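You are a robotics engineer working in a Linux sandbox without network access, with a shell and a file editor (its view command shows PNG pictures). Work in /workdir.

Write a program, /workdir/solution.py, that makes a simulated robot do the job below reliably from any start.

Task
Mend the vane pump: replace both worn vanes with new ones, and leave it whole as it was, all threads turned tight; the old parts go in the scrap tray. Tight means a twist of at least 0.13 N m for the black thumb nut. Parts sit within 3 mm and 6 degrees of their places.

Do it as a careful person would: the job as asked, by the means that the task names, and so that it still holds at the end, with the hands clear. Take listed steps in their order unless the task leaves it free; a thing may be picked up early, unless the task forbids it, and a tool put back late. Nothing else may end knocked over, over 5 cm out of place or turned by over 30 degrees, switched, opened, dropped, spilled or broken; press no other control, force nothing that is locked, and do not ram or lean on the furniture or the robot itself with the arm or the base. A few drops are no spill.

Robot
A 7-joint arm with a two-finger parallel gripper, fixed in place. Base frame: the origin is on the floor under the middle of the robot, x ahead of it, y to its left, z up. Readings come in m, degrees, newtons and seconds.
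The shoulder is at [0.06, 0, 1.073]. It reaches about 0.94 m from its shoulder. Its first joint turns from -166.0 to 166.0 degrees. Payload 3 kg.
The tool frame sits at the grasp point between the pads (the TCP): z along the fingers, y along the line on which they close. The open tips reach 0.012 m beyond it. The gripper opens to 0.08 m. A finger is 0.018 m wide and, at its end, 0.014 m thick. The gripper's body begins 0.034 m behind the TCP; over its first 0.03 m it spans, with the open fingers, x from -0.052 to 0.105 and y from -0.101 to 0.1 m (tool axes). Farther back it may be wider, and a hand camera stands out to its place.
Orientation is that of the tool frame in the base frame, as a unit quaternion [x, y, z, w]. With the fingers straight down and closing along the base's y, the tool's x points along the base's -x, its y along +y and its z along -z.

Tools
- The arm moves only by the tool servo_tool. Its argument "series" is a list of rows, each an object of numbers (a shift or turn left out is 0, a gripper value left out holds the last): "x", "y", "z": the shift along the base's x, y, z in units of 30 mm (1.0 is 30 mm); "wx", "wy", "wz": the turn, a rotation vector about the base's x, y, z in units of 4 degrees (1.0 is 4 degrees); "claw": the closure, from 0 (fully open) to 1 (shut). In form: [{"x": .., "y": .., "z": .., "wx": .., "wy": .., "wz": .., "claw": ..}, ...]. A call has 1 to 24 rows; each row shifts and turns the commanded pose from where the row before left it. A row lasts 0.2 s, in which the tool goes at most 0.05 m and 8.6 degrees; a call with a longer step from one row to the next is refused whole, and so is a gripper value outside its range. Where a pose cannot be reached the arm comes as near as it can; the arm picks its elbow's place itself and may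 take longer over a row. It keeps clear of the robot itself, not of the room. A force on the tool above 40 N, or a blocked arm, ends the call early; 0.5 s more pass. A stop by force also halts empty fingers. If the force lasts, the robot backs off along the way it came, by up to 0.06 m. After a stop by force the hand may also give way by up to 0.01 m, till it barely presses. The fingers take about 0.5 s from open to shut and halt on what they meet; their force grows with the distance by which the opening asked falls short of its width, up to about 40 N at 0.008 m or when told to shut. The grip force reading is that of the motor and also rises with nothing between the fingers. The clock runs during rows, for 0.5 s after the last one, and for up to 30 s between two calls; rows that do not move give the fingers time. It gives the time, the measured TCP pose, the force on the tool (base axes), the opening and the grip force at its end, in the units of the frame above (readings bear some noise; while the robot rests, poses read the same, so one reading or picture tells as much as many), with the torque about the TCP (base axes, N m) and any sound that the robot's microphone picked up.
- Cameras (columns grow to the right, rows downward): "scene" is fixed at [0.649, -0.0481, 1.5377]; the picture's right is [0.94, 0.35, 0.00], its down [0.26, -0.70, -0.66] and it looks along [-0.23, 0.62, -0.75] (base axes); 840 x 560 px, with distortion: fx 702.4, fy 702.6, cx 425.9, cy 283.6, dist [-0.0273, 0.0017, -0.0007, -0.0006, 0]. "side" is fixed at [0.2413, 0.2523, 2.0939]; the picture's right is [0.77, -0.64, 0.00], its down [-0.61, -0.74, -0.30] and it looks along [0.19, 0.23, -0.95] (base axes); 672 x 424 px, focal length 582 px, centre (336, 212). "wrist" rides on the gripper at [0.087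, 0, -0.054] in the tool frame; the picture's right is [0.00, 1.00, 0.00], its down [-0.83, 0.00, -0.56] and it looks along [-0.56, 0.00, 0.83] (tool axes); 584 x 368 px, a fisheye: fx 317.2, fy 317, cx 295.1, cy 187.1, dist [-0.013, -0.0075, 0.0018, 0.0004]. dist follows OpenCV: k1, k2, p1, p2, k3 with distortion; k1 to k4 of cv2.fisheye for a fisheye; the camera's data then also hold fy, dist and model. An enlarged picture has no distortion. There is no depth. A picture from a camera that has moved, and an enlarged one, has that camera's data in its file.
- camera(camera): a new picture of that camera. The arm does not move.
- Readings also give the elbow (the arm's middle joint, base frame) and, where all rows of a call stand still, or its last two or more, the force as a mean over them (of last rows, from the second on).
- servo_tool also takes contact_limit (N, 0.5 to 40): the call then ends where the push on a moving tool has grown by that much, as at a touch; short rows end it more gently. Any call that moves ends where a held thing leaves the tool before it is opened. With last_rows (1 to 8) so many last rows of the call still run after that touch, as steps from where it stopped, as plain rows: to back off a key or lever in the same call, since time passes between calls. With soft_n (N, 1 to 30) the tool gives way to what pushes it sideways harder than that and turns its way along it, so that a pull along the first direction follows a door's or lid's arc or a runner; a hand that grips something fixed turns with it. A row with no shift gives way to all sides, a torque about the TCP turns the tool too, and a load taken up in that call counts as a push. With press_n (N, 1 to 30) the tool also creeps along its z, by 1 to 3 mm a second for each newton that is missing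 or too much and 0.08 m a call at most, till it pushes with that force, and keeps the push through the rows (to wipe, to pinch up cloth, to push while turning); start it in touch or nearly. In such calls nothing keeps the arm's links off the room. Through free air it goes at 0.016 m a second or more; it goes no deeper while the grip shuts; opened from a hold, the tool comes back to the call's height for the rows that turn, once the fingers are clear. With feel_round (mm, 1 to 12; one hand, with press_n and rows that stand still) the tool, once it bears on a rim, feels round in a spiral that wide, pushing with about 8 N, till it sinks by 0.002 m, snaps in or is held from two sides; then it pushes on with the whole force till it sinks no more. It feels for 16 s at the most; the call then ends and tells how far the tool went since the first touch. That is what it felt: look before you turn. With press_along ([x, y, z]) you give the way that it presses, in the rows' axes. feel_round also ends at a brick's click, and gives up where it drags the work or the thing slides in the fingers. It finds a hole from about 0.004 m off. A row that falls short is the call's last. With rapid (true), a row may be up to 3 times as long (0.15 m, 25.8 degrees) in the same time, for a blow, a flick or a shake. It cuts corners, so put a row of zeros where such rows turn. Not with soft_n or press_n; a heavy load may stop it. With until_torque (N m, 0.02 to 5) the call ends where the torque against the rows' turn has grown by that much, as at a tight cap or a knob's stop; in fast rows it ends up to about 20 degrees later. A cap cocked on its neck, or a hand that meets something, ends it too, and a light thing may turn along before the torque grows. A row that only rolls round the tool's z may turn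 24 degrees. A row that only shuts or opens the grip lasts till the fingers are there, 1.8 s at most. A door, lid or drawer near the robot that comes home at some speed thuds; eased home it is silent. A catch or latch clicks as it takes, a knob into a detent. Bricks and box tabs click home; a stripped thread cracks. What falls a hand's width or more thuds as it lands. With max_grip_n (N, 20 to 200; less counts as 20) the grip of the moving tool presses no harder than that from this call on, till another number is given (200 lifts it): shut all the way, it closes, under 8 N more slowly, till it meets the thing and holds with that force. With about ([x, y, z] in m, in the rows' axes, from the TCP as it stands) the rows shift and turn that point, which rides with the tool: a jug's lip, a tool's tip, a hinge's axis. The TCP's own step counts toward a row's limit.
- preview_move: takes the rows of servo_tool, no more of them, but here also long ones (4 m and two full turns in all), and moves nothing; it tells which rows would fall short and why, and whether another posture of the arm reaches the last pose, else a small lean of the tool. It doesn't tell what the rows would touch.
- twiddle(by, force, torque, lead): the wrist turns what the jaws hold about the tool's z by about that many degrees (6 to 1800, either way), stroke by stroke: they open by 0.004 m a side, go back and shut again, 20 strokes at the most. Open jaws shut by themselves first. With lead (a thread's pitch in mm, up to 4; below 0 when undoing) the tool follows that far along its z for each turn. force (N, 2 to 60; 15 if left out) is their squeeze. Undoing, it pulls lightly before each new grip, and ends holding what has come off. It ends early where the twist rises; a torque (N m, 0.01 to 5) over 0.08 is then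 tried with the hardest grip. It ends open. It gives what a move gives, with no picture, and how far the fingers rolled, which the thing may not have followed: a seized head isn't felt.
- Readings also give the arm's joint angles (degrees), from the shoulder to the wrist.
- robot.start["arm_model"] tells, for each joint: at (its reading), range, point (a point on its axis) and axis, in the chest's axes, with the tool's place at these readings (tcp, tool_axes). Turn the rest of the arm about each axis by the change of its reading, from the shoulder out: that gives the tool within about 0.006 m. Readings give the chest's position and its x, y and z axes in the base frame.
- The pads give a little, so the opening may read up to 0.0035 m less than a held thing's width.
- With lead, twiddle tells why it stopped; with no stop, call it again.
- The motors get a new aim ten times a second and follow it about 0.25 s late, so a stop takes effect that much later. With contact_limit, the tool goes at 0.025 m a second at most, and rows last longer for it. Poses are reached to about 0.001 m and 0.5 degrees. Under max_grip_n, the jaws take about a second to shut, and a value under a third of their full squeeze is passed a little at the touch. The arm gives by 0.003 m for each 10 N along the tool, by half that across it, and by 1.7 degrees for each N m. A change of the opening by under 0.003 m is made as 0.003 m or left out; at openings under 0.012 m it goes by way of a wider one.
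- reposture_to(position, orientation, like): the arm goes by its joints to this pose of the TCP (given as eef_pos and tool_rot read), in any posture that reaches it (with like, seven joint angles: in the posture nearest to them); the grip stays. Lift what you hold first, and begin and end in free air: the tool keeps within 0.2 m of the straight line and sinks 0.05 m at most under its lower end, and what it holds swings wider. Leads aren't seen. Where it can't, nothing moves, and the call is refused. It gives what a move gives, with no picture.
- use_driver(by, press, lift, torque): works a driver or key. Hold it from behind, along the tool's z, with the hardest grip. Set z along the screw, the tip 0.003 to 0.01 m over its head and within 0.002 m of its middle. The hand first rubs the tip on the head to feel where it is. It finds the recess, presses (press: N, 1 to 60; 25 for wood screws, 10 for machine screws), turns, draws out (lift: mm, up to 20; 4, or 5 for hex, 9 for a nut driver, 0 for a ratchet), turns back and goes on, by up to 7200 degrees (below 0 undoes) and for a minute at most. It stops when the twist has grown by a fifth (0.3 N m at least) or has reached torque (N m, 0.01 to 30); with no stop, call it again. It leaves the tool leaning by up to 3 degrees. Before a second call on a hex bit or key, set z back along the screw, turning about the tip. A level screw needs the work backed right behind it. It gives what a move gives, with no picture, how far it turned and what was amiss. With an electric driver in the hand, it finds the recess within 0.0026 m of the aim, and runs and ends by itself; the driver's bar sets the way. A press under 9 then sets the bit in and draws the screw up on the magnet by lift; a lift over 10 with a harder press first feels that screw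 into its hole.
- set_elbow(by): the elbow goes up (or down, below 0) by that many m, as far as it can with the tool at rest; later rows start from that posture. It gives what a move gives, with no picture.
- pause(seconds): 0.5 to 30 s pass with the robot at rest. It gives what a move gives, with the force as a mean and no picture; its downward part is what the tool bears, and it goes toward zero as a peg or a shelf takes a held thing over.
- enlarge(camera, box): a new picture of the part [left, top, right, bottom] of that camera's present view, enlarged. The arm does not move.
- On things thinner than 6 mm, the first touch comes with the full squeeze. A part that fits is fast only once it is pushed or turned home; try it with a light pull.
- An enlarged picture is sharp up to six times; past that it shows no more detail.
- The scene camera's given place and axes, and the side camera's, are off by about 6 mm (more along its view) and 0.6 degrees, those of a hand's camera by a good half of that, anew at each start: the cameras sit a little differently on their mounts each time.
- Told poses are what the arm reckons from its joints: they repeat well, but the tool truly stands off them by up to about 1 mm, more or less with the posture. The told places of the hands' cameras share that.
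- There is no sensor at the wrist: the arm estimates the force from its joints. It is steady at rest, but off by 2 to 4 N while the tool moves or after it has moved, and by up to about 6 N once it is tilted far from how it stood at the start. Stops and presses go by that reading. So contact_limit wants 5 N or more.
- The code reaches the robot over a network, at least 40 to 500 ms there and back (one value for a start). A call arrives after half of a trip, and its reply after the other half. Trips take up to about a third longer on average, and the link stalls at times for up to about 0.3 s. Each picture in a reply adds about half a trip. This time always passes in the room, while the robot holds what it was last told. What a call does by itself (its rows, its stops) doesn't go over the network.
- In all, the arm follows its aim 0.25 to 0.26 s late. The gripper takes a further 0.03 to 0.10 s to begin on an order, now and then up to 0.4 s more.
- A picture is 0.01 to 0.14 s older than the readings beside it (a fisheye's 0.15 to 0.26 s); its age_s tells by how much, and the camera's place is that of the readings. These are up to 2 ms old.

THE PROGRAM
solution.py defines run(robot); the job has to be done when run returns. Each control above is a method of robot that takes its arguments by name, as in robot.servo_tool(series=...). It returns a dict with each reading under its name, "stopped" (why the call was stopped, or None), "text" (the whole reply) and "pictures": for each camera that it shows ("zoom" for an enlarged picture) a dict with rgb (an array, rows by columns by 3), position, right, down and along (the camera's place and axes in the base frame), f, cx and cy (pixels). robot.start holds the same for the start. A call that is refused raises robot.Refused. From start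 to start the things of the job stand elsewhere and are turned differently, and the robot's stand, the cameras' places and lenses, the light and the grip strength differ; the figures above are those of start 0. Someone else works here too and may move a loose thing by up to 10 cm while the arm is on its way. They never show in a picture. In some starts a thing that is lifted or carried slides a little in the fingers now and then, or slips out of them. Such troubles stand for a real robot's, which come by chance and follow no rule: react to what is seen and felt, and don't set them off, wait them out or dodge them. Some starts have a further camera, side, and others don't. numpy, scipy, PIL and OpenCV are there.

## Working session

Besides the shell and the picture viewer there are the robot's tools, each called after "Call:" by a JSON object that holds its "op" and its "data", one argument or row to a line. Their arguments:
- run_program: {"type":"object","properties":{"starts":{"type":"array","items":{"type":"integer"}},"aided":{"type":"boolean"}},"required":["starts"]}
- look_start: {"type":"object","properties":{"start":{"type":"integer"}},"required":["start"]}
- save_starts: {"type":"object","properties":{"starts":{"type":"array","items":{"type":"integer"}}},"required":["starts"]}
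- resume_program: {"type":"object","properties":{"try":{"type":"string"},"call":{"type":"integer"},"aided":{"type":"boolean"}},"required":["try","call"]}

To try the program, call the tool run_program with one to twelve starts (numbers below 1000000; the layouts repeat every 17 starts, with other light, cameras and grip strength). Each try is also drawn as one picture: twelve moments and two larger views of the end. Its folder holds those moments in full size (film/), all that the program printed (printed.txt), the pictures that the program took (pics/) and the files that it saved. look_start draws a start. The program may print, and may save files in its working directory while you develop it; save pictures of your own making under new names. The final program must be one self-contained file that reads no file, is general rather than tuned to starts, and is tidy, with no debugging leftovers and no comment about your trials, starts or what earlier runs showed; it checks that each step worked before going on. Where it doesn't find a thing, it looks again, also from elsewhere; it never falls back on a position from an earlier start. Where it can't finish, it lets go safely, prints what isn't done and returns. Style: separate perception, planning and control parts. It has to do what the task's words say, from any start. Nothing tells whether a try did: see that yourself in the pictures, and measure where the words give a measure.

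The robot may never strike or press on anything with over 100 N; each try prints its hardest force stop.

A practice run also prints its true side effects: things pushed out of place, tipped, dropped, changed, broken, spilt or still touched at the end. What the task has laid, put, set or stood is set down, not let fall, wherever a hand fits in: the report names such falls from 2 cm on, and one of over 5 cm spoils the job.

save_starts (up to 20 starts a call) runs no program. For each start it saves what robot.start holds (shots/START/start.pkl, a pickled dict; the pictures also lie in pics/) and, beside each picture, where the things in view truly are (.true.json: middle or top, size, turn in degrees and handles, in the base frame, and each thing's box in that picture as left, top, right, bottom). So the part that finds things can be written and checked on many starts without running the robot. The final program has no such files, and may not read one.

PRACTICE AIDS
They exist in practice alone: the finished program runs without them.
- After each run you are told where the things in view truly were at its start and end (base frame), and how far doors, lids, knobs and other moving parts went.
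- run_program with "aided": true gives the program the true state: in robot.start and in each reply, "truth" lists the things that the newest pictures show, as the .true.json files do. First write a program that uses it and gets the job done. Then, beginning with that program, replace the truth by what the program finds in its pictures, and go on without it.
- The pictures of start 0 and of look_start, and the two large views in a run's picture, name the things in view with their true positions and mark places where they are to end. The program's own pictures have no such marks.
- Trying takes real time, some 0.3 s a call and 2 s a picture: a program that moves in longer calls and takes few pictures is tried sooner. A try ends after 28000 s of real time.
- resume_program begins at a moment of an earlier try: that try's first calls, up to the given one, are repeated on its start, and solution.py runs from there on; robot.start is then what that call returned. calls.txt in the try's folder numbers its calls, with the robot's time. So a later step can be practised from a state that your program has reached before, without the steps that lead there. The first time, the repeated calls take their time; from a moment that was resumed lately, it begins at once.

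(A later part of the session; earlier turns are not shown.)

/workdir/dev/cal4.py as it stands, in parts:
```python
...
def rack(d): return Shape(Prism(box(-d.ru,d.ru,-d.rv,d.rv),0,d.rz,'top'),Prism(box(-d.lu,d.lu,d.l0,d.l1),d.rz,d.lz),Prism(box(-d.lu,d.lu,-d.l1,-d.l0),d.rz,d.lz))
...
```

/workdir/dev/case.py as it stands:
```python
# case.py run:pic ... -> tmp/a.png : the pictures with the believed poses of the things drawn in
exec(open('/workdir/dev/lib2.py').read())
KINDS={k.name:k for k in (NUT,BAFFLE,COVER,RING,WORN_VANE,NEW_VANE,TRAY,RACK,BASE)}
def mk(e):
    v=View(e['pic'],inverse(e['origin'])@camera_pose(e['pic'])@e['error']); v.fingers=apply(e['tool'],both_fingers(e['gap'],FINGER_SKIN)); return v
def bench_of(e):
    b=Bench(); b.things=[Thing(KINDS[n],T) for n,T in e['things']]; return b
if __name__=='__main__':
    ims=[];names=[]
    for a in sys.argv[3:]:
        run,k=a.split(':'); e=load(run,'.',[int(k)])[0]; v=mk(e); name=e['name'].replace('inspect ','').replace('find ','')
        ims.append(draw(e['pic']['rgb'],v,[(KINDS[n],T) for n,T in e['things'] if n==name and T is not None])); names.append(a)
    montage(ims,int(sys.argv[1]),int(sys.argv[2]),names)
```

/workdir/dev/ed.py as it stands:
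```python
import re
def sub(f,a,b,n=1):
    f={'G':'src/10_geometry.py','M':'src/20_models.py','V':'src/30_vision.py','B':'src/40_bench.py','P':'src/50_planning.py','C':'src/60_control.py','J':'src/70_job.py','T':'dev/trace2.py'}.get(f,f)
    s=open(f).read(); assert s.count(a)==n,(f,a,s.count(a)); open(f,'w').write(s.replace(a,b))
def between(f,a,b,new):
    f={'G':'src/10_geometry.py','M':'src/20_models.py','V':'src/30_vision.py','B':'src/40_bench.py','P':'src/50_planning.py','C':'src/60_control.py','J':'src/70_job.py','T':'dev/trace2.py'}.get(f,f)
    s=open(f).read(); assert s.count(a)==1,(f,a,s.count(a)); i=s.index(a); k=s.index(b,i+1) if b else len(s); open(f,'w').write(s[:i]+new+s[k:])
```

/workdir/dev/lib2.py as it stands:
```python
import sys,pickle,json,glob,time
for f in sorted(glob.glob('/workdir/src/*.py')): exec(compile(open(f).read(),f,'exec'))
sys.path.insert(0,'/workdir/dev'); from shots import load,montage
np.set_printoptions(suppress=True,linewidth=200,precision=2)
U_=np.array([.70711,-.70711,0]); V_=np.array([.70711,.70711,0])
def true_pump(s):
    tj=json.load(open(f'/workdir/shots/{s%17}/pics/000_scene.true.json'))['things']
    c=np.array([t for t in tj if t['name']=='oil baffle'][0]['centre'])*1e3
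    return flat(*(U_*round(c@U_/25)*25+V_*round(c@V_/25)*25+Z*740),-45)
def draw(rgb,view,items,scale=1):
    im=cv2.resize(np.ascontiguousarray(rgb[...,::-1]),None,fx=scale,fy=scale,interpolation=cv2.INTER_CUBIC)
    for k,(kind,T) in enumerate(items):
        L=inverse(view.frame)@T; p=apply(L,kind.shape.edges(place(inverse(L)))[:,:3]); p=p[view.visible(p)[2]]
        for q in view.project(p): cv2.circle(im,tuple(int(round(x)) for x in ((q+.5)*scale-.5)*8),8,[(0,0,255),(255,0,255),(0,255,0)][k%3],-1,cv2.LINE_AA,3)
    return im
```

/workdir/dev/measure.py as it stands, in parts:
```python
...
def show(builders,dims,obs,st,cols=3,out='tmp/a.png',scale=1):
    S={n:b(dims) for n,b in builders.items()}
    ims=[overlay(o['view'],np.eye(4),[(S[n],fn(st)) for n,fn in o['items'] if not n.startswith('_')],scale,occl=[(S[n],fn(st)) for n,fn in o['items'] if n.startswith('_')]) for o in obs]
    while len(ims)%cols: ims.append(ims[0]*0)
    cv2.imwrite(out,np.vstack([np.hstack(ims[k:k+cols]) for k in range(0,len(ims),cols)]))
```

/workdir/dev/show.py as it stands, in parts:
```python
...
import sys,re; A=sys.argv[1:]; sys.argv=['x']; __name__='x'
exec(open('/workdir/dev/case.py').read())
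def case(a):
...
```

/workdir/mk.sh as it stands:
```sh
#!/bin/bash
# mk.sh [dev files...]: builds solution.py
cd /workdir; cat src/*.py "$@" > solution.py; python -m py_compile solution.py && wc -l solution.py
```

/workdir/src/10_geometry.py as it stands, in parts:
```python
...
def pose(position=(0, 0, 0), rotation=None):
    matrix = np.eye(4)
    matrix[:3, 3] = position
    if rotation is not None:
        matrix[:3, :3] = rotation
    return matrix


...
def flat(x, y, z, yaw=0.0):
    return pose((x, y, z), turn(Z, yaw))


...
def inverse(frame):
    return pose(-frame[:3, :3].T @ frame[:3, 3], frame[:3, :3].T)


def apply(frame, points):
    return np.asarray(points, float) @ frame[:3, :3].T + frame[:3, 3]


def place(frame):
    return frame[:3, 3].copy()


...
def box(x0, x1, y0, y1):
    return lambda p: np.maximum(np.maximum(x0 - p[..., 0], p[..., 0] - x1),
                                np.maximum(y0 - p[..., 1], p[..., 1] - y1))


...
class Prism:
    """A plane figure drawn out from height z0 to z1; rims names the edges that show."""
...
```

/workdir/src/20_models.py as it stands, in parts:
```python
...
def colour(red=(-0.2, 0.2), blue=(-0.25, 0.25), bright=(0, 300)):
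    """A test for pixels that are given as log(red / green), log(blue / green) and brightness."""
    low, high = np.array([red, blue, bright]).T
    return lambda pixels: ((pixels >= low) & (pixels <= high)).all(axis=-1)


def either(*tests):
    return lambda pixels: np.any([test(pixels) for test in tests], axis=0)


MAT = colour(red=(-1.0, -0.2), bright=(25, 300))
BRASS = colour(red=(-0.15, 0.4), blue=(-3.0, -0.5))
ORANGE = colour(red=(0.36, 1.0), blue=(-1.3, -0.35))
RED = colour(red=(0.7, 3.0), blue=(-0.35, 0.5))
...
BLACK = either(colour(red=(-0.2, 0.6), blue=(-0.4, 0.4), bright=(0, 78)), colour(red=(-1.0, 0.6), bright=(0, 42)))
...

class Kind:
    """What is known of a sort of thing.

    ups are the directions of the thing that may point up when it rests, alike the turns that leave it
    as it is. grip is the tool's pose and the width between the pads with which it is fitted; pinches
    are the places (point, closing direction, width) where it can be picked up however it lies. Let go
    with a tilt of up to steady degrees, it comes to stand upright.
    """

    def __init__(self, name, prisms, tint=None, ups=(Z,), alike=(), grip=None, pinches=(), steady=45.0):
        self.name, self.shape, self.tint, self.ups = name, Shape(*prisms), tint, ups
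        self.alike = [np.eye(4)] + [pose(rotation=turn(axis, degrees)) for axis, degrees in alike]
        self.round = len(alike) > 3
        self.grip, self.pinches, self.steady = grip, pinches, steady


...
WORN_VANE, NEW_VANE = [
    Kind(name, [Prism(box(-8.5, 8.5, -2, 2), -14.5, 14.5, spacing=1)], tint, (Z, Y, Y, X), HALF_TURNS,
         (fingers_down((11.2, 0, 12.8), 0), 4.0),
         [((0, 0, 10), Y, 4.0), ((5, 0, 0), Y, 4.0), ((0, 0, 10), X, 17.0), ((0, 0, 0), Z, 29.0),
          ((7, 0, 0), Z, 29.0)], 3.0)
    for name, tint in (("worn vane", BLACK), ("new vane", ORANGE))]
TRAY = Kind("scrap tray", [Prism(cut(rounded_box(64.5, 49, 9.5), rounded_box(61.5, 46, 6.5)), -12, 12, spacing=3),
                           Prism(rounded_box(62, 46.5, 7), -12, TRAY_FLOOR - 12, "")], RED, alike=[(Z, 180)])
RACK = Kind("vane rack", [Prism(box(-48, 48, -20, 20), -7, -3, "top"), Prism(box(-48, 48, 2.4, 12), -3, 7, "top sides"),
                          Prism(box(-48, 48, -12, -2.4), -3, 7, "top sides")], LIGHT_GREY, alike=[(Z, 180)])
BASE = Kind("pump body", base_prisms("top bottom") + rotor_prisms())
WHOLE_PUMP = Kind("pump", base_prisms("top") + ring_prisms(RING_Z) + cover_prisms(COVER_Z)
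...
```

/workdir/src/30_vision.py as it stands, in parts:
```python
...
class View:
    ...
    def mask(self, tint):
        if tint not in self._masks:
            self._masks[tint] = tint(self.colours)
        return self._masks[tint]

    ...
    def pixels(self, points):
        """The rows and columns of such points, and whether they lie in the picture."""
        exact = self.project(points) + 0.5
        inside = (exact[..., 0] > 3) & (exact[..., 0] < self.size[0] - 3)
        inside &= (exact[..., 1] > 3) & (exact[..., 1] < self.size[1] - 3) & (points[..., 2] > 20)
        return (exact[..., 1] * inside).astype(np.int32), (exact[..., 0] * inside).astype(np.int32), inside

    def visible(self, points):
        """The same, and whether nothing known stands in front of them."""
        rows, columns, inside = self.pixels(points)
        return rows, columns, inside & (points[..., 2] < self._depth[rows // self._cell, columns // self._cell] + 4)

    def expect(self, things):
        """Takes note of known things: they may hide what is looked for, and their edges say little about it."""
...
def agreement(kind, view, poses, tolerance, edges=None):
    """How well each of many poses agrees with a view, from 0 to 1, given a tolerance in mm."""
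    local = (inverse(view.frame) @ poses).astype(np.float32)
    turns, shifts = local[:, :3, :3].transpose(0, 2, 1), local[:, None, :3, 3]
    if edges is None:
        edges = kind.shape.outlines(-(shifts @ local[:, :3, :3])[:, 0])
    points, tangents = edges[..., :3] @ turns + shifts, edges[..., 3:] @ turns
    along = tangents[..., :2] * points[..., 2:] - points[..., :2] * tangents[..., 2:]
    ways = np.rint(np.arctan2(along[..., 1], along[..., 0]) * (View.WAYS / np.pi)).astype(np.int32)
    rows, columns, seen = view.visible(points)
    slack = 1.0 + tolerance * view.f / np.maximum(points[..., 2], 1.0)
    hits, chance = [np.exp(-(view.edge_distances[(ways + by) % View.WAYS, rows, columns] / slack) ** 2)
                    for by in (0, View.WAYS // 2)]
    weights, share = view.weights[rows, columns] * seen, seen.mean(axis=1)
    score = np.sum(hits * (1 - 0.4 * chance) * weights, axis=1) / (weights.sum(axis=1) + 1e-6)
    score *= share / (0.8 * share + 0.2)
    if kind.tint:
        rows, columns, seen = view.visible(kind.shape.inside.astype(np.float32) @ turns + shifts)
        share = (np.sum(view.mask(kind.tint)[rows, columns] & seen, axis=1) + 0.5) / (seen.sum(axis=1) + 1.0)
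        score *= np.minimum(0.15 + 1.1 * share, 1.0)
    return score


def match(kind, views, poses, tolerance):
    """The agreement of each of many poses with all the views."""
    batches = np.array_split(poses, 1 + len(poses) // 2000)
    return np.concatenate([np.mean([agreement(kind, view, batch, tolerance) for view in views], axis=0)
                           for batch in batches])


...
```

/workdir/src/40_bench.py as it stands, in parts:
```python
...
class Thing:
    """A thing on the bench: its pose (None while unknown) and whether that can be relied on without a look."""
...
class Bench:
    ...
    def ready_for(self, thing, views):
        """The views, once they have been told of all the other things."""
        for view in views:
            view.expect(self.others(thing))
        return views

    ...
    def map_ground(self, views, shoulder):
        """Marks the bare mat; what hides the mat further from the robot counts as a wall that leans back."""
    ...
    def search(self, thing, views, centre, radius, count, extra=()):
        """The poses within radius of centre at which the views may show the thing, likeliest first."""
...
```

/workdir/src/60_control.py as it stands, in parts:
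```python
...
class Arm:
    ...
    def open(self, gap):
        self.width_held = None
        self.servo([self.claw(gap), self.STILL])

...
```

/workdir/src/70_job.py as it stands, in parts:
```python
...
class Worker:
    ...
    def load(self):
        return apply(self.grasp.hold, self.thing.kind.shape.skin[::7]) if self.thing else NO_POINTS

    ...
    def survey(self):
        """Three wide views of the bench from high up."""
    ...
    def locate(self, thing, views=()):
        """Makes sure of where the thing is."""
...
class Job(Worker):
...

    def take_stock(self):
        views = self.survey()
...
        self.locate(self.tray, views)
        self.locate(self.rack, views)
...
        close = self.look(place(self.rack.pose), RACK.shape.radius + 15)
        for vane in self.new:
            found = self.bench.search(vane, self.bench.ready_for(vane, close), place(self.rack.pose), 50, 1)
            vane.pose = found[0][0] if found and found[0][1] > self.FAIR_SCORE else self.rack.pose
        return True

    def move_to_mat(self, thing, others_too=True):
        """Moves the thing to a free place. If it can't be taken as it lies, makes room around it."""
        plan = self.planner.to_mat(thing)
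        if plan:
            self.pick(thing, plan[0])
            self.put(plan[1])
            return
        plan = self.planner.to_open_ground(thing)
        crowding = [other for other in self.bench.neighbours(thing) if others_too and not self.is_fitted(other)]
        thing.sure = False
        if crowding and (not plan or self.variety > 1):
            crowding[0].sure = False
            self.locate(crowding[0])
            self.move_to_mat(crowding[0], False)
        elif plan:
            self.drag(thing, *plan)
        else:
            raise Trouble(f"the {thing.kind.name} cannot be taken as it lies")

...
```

```bash
cd /workdir && cat > /tmp/rk.py <<'E'
import sys; sys.argv=['x']
exec(open('/workdir/dev/show.py').read())
import os
for run in sorted(os.listdir('/workdir/runs')):
    if run[:3] in ('014','015'):
        k=int([l for l in open(f'/workdir/runs/{run}/log.txt') if 'INSPECT vane rack' in l][0].split()[-1])
        L,b,th,views,F,s=case(f'{run}:{k}')
        sv=[mk(x) for x in load(run,'survey')[-3:]]; 
        b=bench_of(L[0]); th=[t for t in b.things if t.kind is RACK][0]; th.pose=None
        b.map_ground(b.ready_for(None,sv),L[0]['shoulder']); f=b.search(th,b.ready_for(th,sv),np.zeros(3),420,3)
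        print(run,k,round(s,2),place(F).round(1),[(place(x).round().tolist(),round(v,2)) for x,v in f])
print(case('015_start47:230')[-1])
E
python /tmp/rk.py; grep -B3 -A1 'force_stop\|above 40\|40 N' runs/015_start52/log.txt | cut -c1-330 | head; grep -i 'force' runs/015_start52/calls.txt | head -3
```

```text
014_start34 10 0.6 [299.9  68.8   7. ] [([300.0, 68.0, 7.0], 0.63), ([395.0, 299.0, 7.0], 0.49), ([397.0, 322.0, 7.0], 0.44)]
014_start36 10 0.6 [299.   71.8   7. ] [([300.0, 69.0, 7.0], 0.62), ([163.0, 152.0, 7.0], 0.49), ([148.0, 156.0, 7.0], 0.44)]
014_start39 10 0.83 [300.2  68.9   7. ] [([301.0, 69.0, 7.0], 0.61), ([150.0, 105.0, 7.0], 0.42)]
014_start40 10 0.63 [299.9  69.9   7. ] [([301.0, 69.0, 7.0], 0.6), ([316.0, 69.0, 7.0], 0.42)]
014_start43 10 0.64 [300.   69.3   7. ] [([300.0, 69.0, 7.0], 0.62), ([394.0, 288.0, 7.0], 0.4), ([84.0, 212.0, 11.0], 0.3)]
014_start44 10 0.62 [299.9  69.4   7. ] [([301.0, 69.0, 7.0], 0.57), ([63.0, 222.0, 7.0], 0.47), ([394.0, 284.0, 7.0], 0.42)]
014_start45 10 0.63 [299.6  70.    7. ] [([300.0, 69.0, 7.0], 0.59), ([391.0, 284.0, 7.0], 0.44), ([84.0, 199.0, 7.0], 0.42)]
014_start46 10 0.79 [300.3  69.2   7. ] [([300.0, 68.0, 7.0], 0.56), ([392.0, 285.0, 7.0], 0.43), ([300.0, 84.0, 7.0], 0.38)]
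014_start47 10 0.58 [299.9  69.    7. ] [([300.0, 68.0, 7.0], 0.6), ([9.0, 239.0, 7.0], 0.48)]
014_start48 10 0.63 [300.1  68.3   7. ] [([299.0, 68.0, 7.0], 0.61), ([-12.0, 187.0, 7.0], 0.44)]
014_start49 10 0.51 [298.9  68.    7. ] [([301.0, 68.0, 7.0], 0.59), ([172.0, 130.0, 7.0], 0.52), ([154.0, 123.0, 7.0], 0.47)]
014_start50 10 0.65 [299.8  69.1   7. ] [([300.0, 69.0, 7.0], 0.56), ([393.0, 283.0, 7.0], 0.39)]
015_start36 10 0.67 [299.2  69.9   7. ] [([300.0, 69.0, 7.0], 0.61), ([162.0, 152.0, 7.0], 0.5), ([148.0, 156.0, 7.0], 0.47)]
015_start39 10 0.83 [300.4  69.9   7. ] [([301.0, 69.0, 7.0], 0.61), ([143.0, 107.0, 7.0], 0.44), ([157.0, 114.0, 11.0], 0.32)]
015_start40 10 0.63 [299.9  69.6   7. ] [([301.0, 69.0, 7.0], 0.55), ([-97.0, 209.0, 7.0], 0.36), ([100.0, 217.0, 10.0], 0.28)]
015_start47 10 0.58 [299.6  70.6   7. ] [([301.0, 69.0, 7.0], 0.63), ([10.0, 237.0, 10.0], 0.34)]
015_start48 10 0.68 [300.2  69.6   7. ] [([300.0, 68.0, 7.0], 0.61), ([-15.0, 187.0, 7.0], 0.46), ([-2.0, 196.0, 12.0], 0.36)]
015_start50 10 0.65 [300.   68.6   7. ] [([300.0, 69.0, 7.0], 0.55), ([392.0, 279.0, 7.0], 0.39)]
015_start51 10 0.6 [299.7  69.9   7. ] [([301.0, 69.0, 7.0], 0.63), ([394.0, 287.0, 7.0], 0.44), ([54.0, 237.0, 11.0], 0.31)]
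015_start52 10 0.65 [299.4  68.8   7. ] [([301.0, 69.0, 7.0], 0.55), ([395.0, 290.0, 7.0], 0.39)]
015_start54 10 0.64 [300.2  69.4   7. ] [([300.0, 69.0, 7.0], 0.61), ([393.0, 288.0, 7.0], 0.46)]
015_start55 10 0.72 [300.2  69.1   7. ] [([301.0, 70.0, 7.0], 0.61), ([160.0, 206.0, 7.0], 0.41), ([395.0, 299.0, 10.0], 0.3)]
015_start58 10 0.71 [299.6  68.7   7. ] [([301.0, 69.0, 7.0], 0.58), ([103.0, 168.0, 7.0], 0.48)]
015_start63 10 0.63 [300.   69.6   7. ] [([300.0, 69.0, 7.0], 0.62), ([396.0, 301.0, 7.0], 0.5), ([397.0, 320.0, 7.0], 0.46)]
0.7140483516073657
    #454 servo_1 t=1178.0 [129.8, -183.7, 45.6] h=-125 z=[-0.06, -0.09, -0.99] F=[2.0, 1.4, -0.3] T=-0.14 gap=0.0 q=[48, 21, -13, 140, 17, 25, 10]  
    #455 servo_1 t=1178.8 [131.1, -183.2, 43.3] h=-124 z=[-0.06, -0.08, -0.99] F=[2.3, 0.8, -0.1] T=-0.09 gap=0.0 q=[47, 22, -12, 140, 17, 24, 8] {'contact_limit': 8} 
    #456 servo_6 t=1180.7 [130.7, -183.7, 31.4] h=-125 z=[-0.06, -0.09, -0.99] F=[1.1, -0.3, 2.2] T=-0.11 gap=0.0 q=[47, 24, -11, 139, 18, 24, 8] {'contact_limit': 6} 
    #457 servo_12 t=1183.7 [112.6, -155.5, 30.6] h=-125 z=[-0.06, -0.09, -0.99] F=[0.6, 0.9, 2.3] T=-0.04 gap=0.0 q=[49, 26, -11, 134, 17, 26, 12] {'contact_limit': 22} stopped in row 12: the force on the tool passed its limit at 40 N (the readings are from after the stop); the commanded pose is now the measured one
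    #458 servo_4 t=1185.1 [112.9, -154.7, 46.4] h=-125 z=[-0.06, -0.09, -0.99] F=[2.1, -0.7, 0.3] T=-0.13 gap=0.0 q=[49, 24, -12, 135, 16, 28, 13] {'contact_limit': 20} 
```

```bash
cd /workdir && cat > /tmp/e.py <<'E'
exec(open('dev/ed.py').read())
between('M','RACK = Kind(','BASE = Kind','''RACK = Kind("vane rack", rack_prisms())
RACK_SLOTS = [pose((x, 0, 11.5)) for x in (-26, 26)]
FULL_RACK = Kind("rack with the new vanes", rack_prisms() + [vane_prism(*place(slot)) for slot in RACK_SLOTS], ORANGE,
                 tinted=np.vstack([apply(slot, 0.5 * NEW_VANE.tinted + 5 * Z) for slot in RACK_SLOTS]))
''')
sub('M','[Prism(box(-8.5, 8.5, -2, 2), -14.5, 14.5, spacing=1)]','[vane_prism()]')
sub('M','''class Kind:
''','''def vane_prism(x=0.0, y=0.0, z=0.0):
    return Prism(box(x - 8.5, x + 8.5, y - 2, y + 2), z - 14.5, z + 14.5, spacing=1)


def rack_prisms():
    rails = [Prism(box(-48, 48, y - 4.8, y + 4.8), -3, 7, "top sides", 3) for y in (-7.2, 7.2)]
    return [Prism(box(-48, 48, -20, 20), -7, -3, "top"), *rails]


class Kind:
''')
between('M','    ups are the directions','    """\n','''    tint tests the colour that it shows at the points tinted (all over, if they are not given). ups are
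    the directions of the thing that may point up when it rests, alike the turns that leave it as it is.
    grip is the tool's pose and the width between the pads with which it is fitted; pinches are the
    places (point, closing direction, width) where it can be picked up however it lies. Let go with a
    tilt of up to steady degrees, it comes to stand upright.
''')
sub('M','pinches=(), steady=45.0):','pinches=(), steady=45.0, tinted=None):')
sub('M','''        self.alike = [np.eye(4)]''','''        self.tinted = (self.shape.inside if tinted is None else tinted).astype(np.float32)
        self.alike = [np.eye(4)]''')
sub('V','kind.shape.inside.astype(np.float32) @ turns','kind.tinted @ turns')
between('J','    def take_stock(self):','    def move_to_mat','''    def take_stock(self):
        views, stock = self.survey(), Thing(FULL_RACK)
        self.bench.map_ground(self.bench.ready_for(None, views), self.arm.shoulder)
        self.locate(self.tray, views)
        self.locate(stock, views)
        self.rack.pose = stock.pose
        for vane, slot in zip(self.new, RACK_SLOTS):
            vane.pose = stock.pose @ slot
        self.bench.map_ground(self.bench.ready_for(None, views), self.arm.shoulder)
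        return True

''')
sub('dev/case.py','RACK,BASE','RACK,FULL_RACK,BASE')
E
python /tmp/e.py; cat > /tmp/rk.py <<'E'
import sys; sys.argv=['x']
exec(open('/workdir/dev/show.py').read())
import os
for run in sorted(os.listdir('/workdir/runs')):
    if run[:3] in ('014','015'):
        k=int([l for l in open(f'/workdir/runs/{run}/log.txt') if 'INSPECT vane rack' in l][0].split()[-1])
        L=load(run,'.',[k-1,k]); views=[mk(x) for x in L]
        sv=[mk(x) for x in load(run,'survey')[-3:]]; 
        b=bench_of(L[0]); th=Thing(FULL_RACK)
        b.map_ground(b.ready_for(None,sv),L[0]['shoulder']); f=b.search(th,b.ready_for(th,sv),np.zeros(3),420,3)
        b.ready_for(th,views); g=b.search(th,views,place(f[0][0]),25,2,[f[0][0]])
        print(run,[(place(x).round().tolist(),round(v,2)) for x,v in f],'|',[(place(x).round(1).tolist(),round(v,2)) for x,v in g])
E
python /tmp/rk.py
```

```text
014_start34 [([300.0, 69.0, 7.0], 0.65)] | [([300.2, 68.7, 7.0], 0.76)]
014_start36 [([300.0, 70.0, 7.0], 0.64), ([247.0, 70.0, 7.0], 0.22)] | [([299.4, 70.1, 7.0], 0.68)]
014_start39 [([300.0, 69.0, 7.0], 0.6)] | [([300.1, 69.0, 7.0], 0.84)]
014_start40 [([300.0, 69.0, 7.0], 0.62)] | [([299.9, 69.9, 7.0], 0.77)]
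014_start43 [([299.0, 70.0, 7.0], 0.62)] | [([300.1, 69.4, 7.0], 0.76)]
014_start44 [([300.0, 69.0, 7.0], 0.59)] | [([300.1, 69.3, 7.0], 0.66)]
014_start45 [([300.0, 69.0, 7.0], 0.59), ([248.0, 70.0, 7.0], 0.18)] | [([299.9, 69.9, 7.0], 0.75)]
014_start46 [([300.0, 69.0, 7.0], 0.4)] | [([300.2, 69.3, 7.0], 0.76)]
014_start47 [([300.0, 69.0, 7.0], 0.62), ([248.0, 70.0, 7.0], 0.19)] | [([300.1, 68.9, 7.0], 0.72)]
014_start48 [([299.0, 69.0, 7.0], 0.56)] | [([300.1, 68.7, 7.0], 0.75)]
014_start49 [([300.0, 69.0, 7.0], 0.6)] | [([299.9, 68.1, 7.0], 0.71)]
014_start50 [([300.0, 69.0, 7.0], 0.56), ([248.0, 70.0, 7.0], 0.17)] | [([300.0, 69.1, 7.0], 0.78)]
015_start36 [([300.0, 70.0, 7.0], 0.64), ([247.0, 70.0, 7.0], 0.21)] | [([299.6, 69.5, 7.0], 0.69)]
015_start39 [([300.0, 69.0, 7.0], 0.59)] | [([300.0, 70.1, 7.0], 0.83)]
015_start40 [([300.0, 70.0, 7.0], 0.59)] | [([300.0, 69.6, 7.0], 0.78)]
015_start47 [([301.0, 69.0, 7.0], 0.63)] | [([299.7, 70.5, 7.0], 0.69)]
015_start48 [([300.0, 69.0, 7.0], 0.56), ([248.0, 68.0, 7.0], 0.16)] | [([300.2, 69.7, 7.0], 0.77)]
015_start50 [([300.0, 69.0, 7.0], 0.51)] | [([300.1, 68.7, 7.0], 0.77)]
015_start51 [([301.0, 70.0, 7.0], 0.62)] | [([299.8, 69.8, 7.0], 0.73)]
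015_start52 [([301.0, 69.0, 7.0], 0.27), ([249.0, 71.0, 7.0], 0.09), ([-404.0, 413.0, 7.0], 0.08)] | [([299.5, 70.1, 7.0], 0.74)]
015_start54 [([299.0, 69.0, 7.0], 0.62)] | [([300.4, 69.2, 7.0], 0.76)]
015_start55 [([301.0, 70.0, 7.0], 0.62), ([249.0, 71.0, 7.0], 0.2)] | [([299.8, 69.2, 7.0], 0.73)]
015_start58 [([301.0, 70.0, 7.0], 0.61), ([248.0, 70.0, 7.0], 0.17)] | [([299.8, 69.5, 7.0], 0.66)]
015_start63 [([300.0, 70.0, 7.0], 0.63)] | [([300.0, 69.9, 7.0], 0.78)]
```

```bash
cd /workdir && cat > /tmp/rk.py <<'E'
import sys; sys.argv=['x']
exec(open('/workdir/dev/show.py').read())
import os
for run in sorted(os.listdir('/workdir/runs')):
    if run[:3] in ('013','014','015'):
        sv=[mk(x) for x in load(run,'survey')[-3:]]; out=[]
        for v in sv:
            r,c,s=v.pixels(apply(inverse(v.frame)@pose((300,69,7)),FULL_RACK.tinted))
            if s.mean()>.9: out.append((np.median(v.colours[r,c],axis=0).astype(float).round(2).tolist(),round(v.mask(ORANGE)[r,c].mean(),1)))
        print(run,*out)
E
python /tmp/rk.py
```

```text
013_start0 ([0.51, -0.57, 177.28], np.float64(1.0)) ([0.47, -0.49, 152.84], np.float64(1.0)) ([0.49, -0.53, 159.51], np.float64(1.0))
013_start1 ([0.54, -0.56, 181.59], np.float64(1.0)) ([0.49, -0.45, 170.28], np.float64(1.0)) ([0.5, -0.48, 169.85], np.float64(1.0))
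013_start2 ([0.49, -0.5, 138.86], np.float64(1.0)) ([0.42, -0.37, 147.93], np.float64(0.6)) ([0.42, -0.37, 149.62], np.float64(0.6))
013_start3 ([0.46, -0.54, 136.65], np.float64(1.0)) ([0.41, -0.44, 134.97], np.float64(0.9)) ([0.41, -0.44, 144.45], np.float64(0.9))
013_start4 ([0.48, -0.5, 170.09], np.float64(0.9)) ([0.46, -0.44, 170.97], np.float64(0.8)) ([0.46, -0.47, 161.85], np.float64(0.9))
013_start7 ([0.5, -0.52, 136.52], np.float64(0.9)) ([0.44, -0.43, 139.53], np.float64(0.9)) ([0.44, -0.44, 162.99], np.float64(1.0))
013_start8 ([0.49, -0.56, 132.81], np.float64(1.0)) ([0.48, -0.51, 132.56], np.float64(1.0)) ([0.51, -0.58, 123.33], np.float64(1.0))
013_start9 ([0.44, -0.5, 149.1], np.float64(1.0)) ([0.4, -0.42, 148.59], np.float64(0.8)) ([0.43, -0.46, 146.45], np.float64(0.8))
014_start34 ([0.53, -0.61, 168.7], np.float64(1.0)) ([0.49, -0.54, 160.16], np.float64(1.0)) ([0.5, -0.56, 146.43], np.float64(1.0))
014_start36 ([0.57, -0.61, 144.55], np.float64(1.0)) ([0.5, -0.46, 144.97], np.float64(1.0)) ([0.49, -0.47, 142.91], np.float64(1.0))
014_start39 ([0.46, -0.46, 144.74], np.float64(1.0)) ([0.45, -0.45, 156.13], np.float64(1.0)) ([0.49, -0.52, 140.83], np.float64(1.0))
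014_start40 ([0.5, -0.55, 168.85], np.float64(1.0)) ([0.45, -0.43, 171.4], np.float64(0.9)) ([0.43, -0.41, 167.38], np.float64(0.9))
014_start43 ([0.5, -0.54, 179.96], np.float64(1.0)) ([0.46, -0.47, 177.66], np.float64(1.0)) ([0.48, -0.47, 170.98], np.float64(0.9))
014_start44 ([0.49, -0.55, 132.74], np.float64(1.0)) ([0.45, -0.44, 138.84], np.float64(1.0)) ([0.44, -0.47, 142.69], np.float64(0.9))
014_start45 ([0.46, -0.48, 148.96], np.float64(1.0)) ([0.42, -0.42, 148.4], np.float64(0.9)) ([0.43, -0.42, 138.19], np.float64(0.9))
014_start46 ([0.39, -0.35, 161.98], np.float64(0.5)) ([0.38, -0.34, 159.58], np.float64(0.4)) ([0.43, -0.43, 151.57], np.float64(1.0))
014_start47 ([0.5, -0.52, 142.39], np.float64(1.0)) ([0.43, -0.42, 141.49], np.float64(0.9)) ([0.45, -0.45, 149.39], np.float64(1.0))
014_start48 ([0.41, -0.52, 159.23], np.float64(0.7)) ([0.37, -0.44, 160.34], np.float64(0.5)) ([0.39, -0.47, 170.1], np.float64(0.6))
014_start49 ([0.5, -0.62, 155.37], np.float64(1.0)) ([0.46, -0.54, 150.87], np.float64(1.0)) ([0.44, -0.5, 153.25], np.float64(1.0))
014_start50 ([0.47, -0.46, 158.17], np.float64(1.0)) ([0.41, -0.38, 168.28], np.float64(0.7)) ([0.42, -0.38, 168.45], np.float64(0.8))
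015_start36 ([0.57, -0.59, 149.28], np.float64(1.0)) ([0.51, -0.47, 145.3], np.float64(1.0)) ([0.49, -0.45, 147.35], np.float64(0.9))
015_start39 ([0.48, -0.48, 140.51], np.float64(0.9)) ([0.47, -0.45, 155.68], np.float64(1.0)) ([0.5, -0.53, 138.65], np.float64(1.0))
015_start40 ([0.48, -0.51, 163.59], np.float64(1.0)) ([0.45, -0.41, 170.25], np.float64(0.9)) ([0.43, -0.41, 167.13], np.float64(0.9))
015_start47 ([0.49, -0.52, 138.52], np.float64(1.0)) ([0.44, -0.43, 147.96], np.float64(0.9)) ([0.45, -0.48, 146.61], np.float64(1.0))
015_start48 ([0.4, -0.51, 179.77], np.float64(0.8)) ([0.36, -0.43, 165.55], np.float64(0.5)) ([0.39, -0.48, 159.13], np.float64(0.9))
015_start50 ([0.46, -0.44, 157.64], np.float64(1.0)) ([0.4, -0.36, 167.52], np.float64(0.6)) ([0.43, -0.4, 167.42], np.float64(0.8))
015_start51 ([0.48, -0.53, 130.85], np.float64(1.0)) ([0.43, -0.44, 148.23], np.float64(0.9)) ([0.46, -0.49, 145.51], np.float64(1.0))
015_start52 ([0.38, -0.34, 158.61], np.float64(0.5)) ([0.35, -0.27, 168.28], np.float64(0.0)) ([0.37, -0.33, 170.15], np.float64(0.2))
015_start54 ([0.55, -0.61, 131.97], np.float64(1.0)) ([0.51, -0.54, 133.92], np.float64(1.0)) ([0.49, -0.52, 154.09], np.float64(1.0))
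015_start55 ([0.45, -0.51, 136.35], np.float64(0.9)) ([0.4, -0.43, 149.21], np.float64(0.8)) ([0.44, -0.47, 145.15], np.float64(0.8))
015_start58 ([0.48, -0.49, 135.89], np.float64(1.0)) ([0.42, -0.36, 144.79], np.float64(0.7)) ([0.43, -0.38, 149.29], np.float64(0.6))
015_start63 ([0.51, -0.55, 188.89], np.float64(1.0)) ([0.48, -0.49, 195.43], np.float64(1.0)) ([0.51, -0.56, 191.89], np.float64(1.0))
```

```bash
cd /workdir && cat > dev/colours.py <<'E'
import sys; sys.argv=['x']
exec(open('/workdir/dev/show.py').read())
import os,collections
D=collections.defaultdict(list)
for run in sorted(os.listdir('/workdir/runs')):
    if run[:3] in ('013','014','015'):
        sv=load(run,'survey')[-3:]; later=bench_of(load(run,'.',[sv[-1]['k']+7])[0])
        for e in sv:
            v=mk(e)
            def at(name,pts,tint):
                r,c,s=v.pixels(apply(inverse(v.frame),pts))
                if s.mean()>.9: D[name].append([*np.median(v.colours[r[s],c[s]],axis=0),v.mask(tint)[r[s],c[s]].mean()])
            g=np.stack(np.meshgrid(np.linspace(-1,1,7),np.linspace(-1,1,7),[0]),-1).reshape(-1,3)
            for p in ((150,-80,0),(-100,-130,0),(200,60,0),(0,-130,0)): at('mat',g*25+p,MAT)
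            at('brass',g*15+[0,0,68],BRASS); at('nut',g*7+[42,0,80],BLACK)
            at('tray',apply([t for t in later.things if t.kind is TRAY][0].pose,g*30-8*Z),RED)
        for l in open(f'/workdir/runs/{run}/log.txt'):
            m=re.match(r'  INSPECT (\w+ \w+) ([\d.]+) (\[.*?\]) h=(\S+) z=(\[.*?\]) TRUE err (\[.*?\]).*pic (\d+)',l)
            if m and abs(eval(m[5])[2])>.99 and np.abs(eval(m[6])).max()<3 and m[1] in('new vane','worn vane','stator ring','end cover','oil baffle','thumb nut') and int(m[7])%3==0:
                L=load(run,'.',[int(m[7])-1,int(m[7])]); k=KINDS[m[1]]; T=flat(*eval(m[3]),float(m[4]))
                for e in L:
                    v=mk(e); v.expect([t for t in bench_of(e).things if t.pose is not None and t.kind is not k]); r,c,s=v.visible(apply(inverse(v.frame)@T,k.tinted))
                    if s.sum()>8: D[m[1]].append([*np.median(v.colours[r[s],c[s]],axis=0),v.mask(k.tint)[r[s],c[s]].mean()])
for k,x in D.items():
    x=np.array(x,float); print(f'{k:12}',len(x),*[np.percentile(x[:,i],[0,5,50,95,100]).round(2) for i in range(4)])
E
python dev/colours.py
```

```text
mat          384 [-0.5  -0.47 -0.4  -0.35 -0.33] [-0.07 -0.05 -0.01  0.05  0.07] [ 74.57  89.86 113.14 139.19 169.41] [1. 1. 1. 1. 1.]
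brass        96 [0.12 0.14 0.2  0.25 0.26] [-0.99 -0.96 -0.9  -0.82 -0.79] [101.74 110.66 138.25 163.64 172.75] [1. 1. 1. 1. 1.]
nut          96 [-0.08 -0.05  0.03  0.08  0.1 ] [-0.1  -0.1  -0.03  0.04  0.07] [36.74 39.52 51.32 64.93 72.93] [0.76 0.87 0.98 1.   1.  ]
tray         93 [1.04 1.07 1.18 1.23 1.26] [-0.15 -0.13 -0.09 -0.03  0.01] [117.22 147.47 177.34 211.18 221.62] [0.8 1.  1.  1.  1. ]
worn vane    72 [0.01 0.04 0.14 0.42 0.53] [-0.19 -0.13 -0.07 -0.    0.02] [22.96 31.41 47.46 65.05 75.75] [0.59 0.67 0.93 1.   1.  ]
new vane     94 [0.41 0.45 0.56 0.61 0.61] [-0.96 -0.81 -0.67 -0.51 -0.35] [ 58.6   79.48 137.17 201.12 224.78] [0.54 0.84 1.   1.   1.  ]
end cover    40 [-0.04 -0.04  0.03  0.06  0.06] [-0.09 -0.08 -0.03  0.03  0.04] [112.53 114.06 137.63 191.86 253.26] [0.94 0.97 1.   1.   1.  ]
oil baffle   38 [0.13 0.16 0.21 0.25 0.26] [-1.   -0.99 -0.91 -0.87 -0.86] [105.62 111.21 129.75 173.37 176.13] [0.94 0.97 1.   1.   1.  ]
thumb nut    120 [-0.14 -0.05  0.03  0.07  0.1 ] [-0.09 -0.08 -0.02  0.04  0.07] [ 28.34  35.39  46.42  67.79 112.36] [0.34 0.87 1.   1.   1.  ]
stator ring  28 [-0.26 -0.19  0.01  0.06  0.07] [-0.06 -0.05 -0.02  0.04  0.06] [ 52.38  53.63  73.23  98.58 110.27] [0.88 0.88 1.   1.   1.  ]
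```

```bash
cd /workdir && cat > /tmp/e.py <<'E'
exec(open('dev/ed.py').read())
sub('M','ORANGE = colour(red=(0.36, 1.0), blue=(-1.3, -0.35))','ORANGE = either(colour(red=(0.36, 0.95), blue=(-1.3, -0.2)), colour(red=(0.22, 0.36), blue=(-0.62, -0.17)))')
E
python /tmp/e.py; ./mk.sh dev/trace2.py; awk 'length>120{print FILENAME": "FNR}' src/*.py
```

```text
1935 solution.py
src/70_job.py: 134
```

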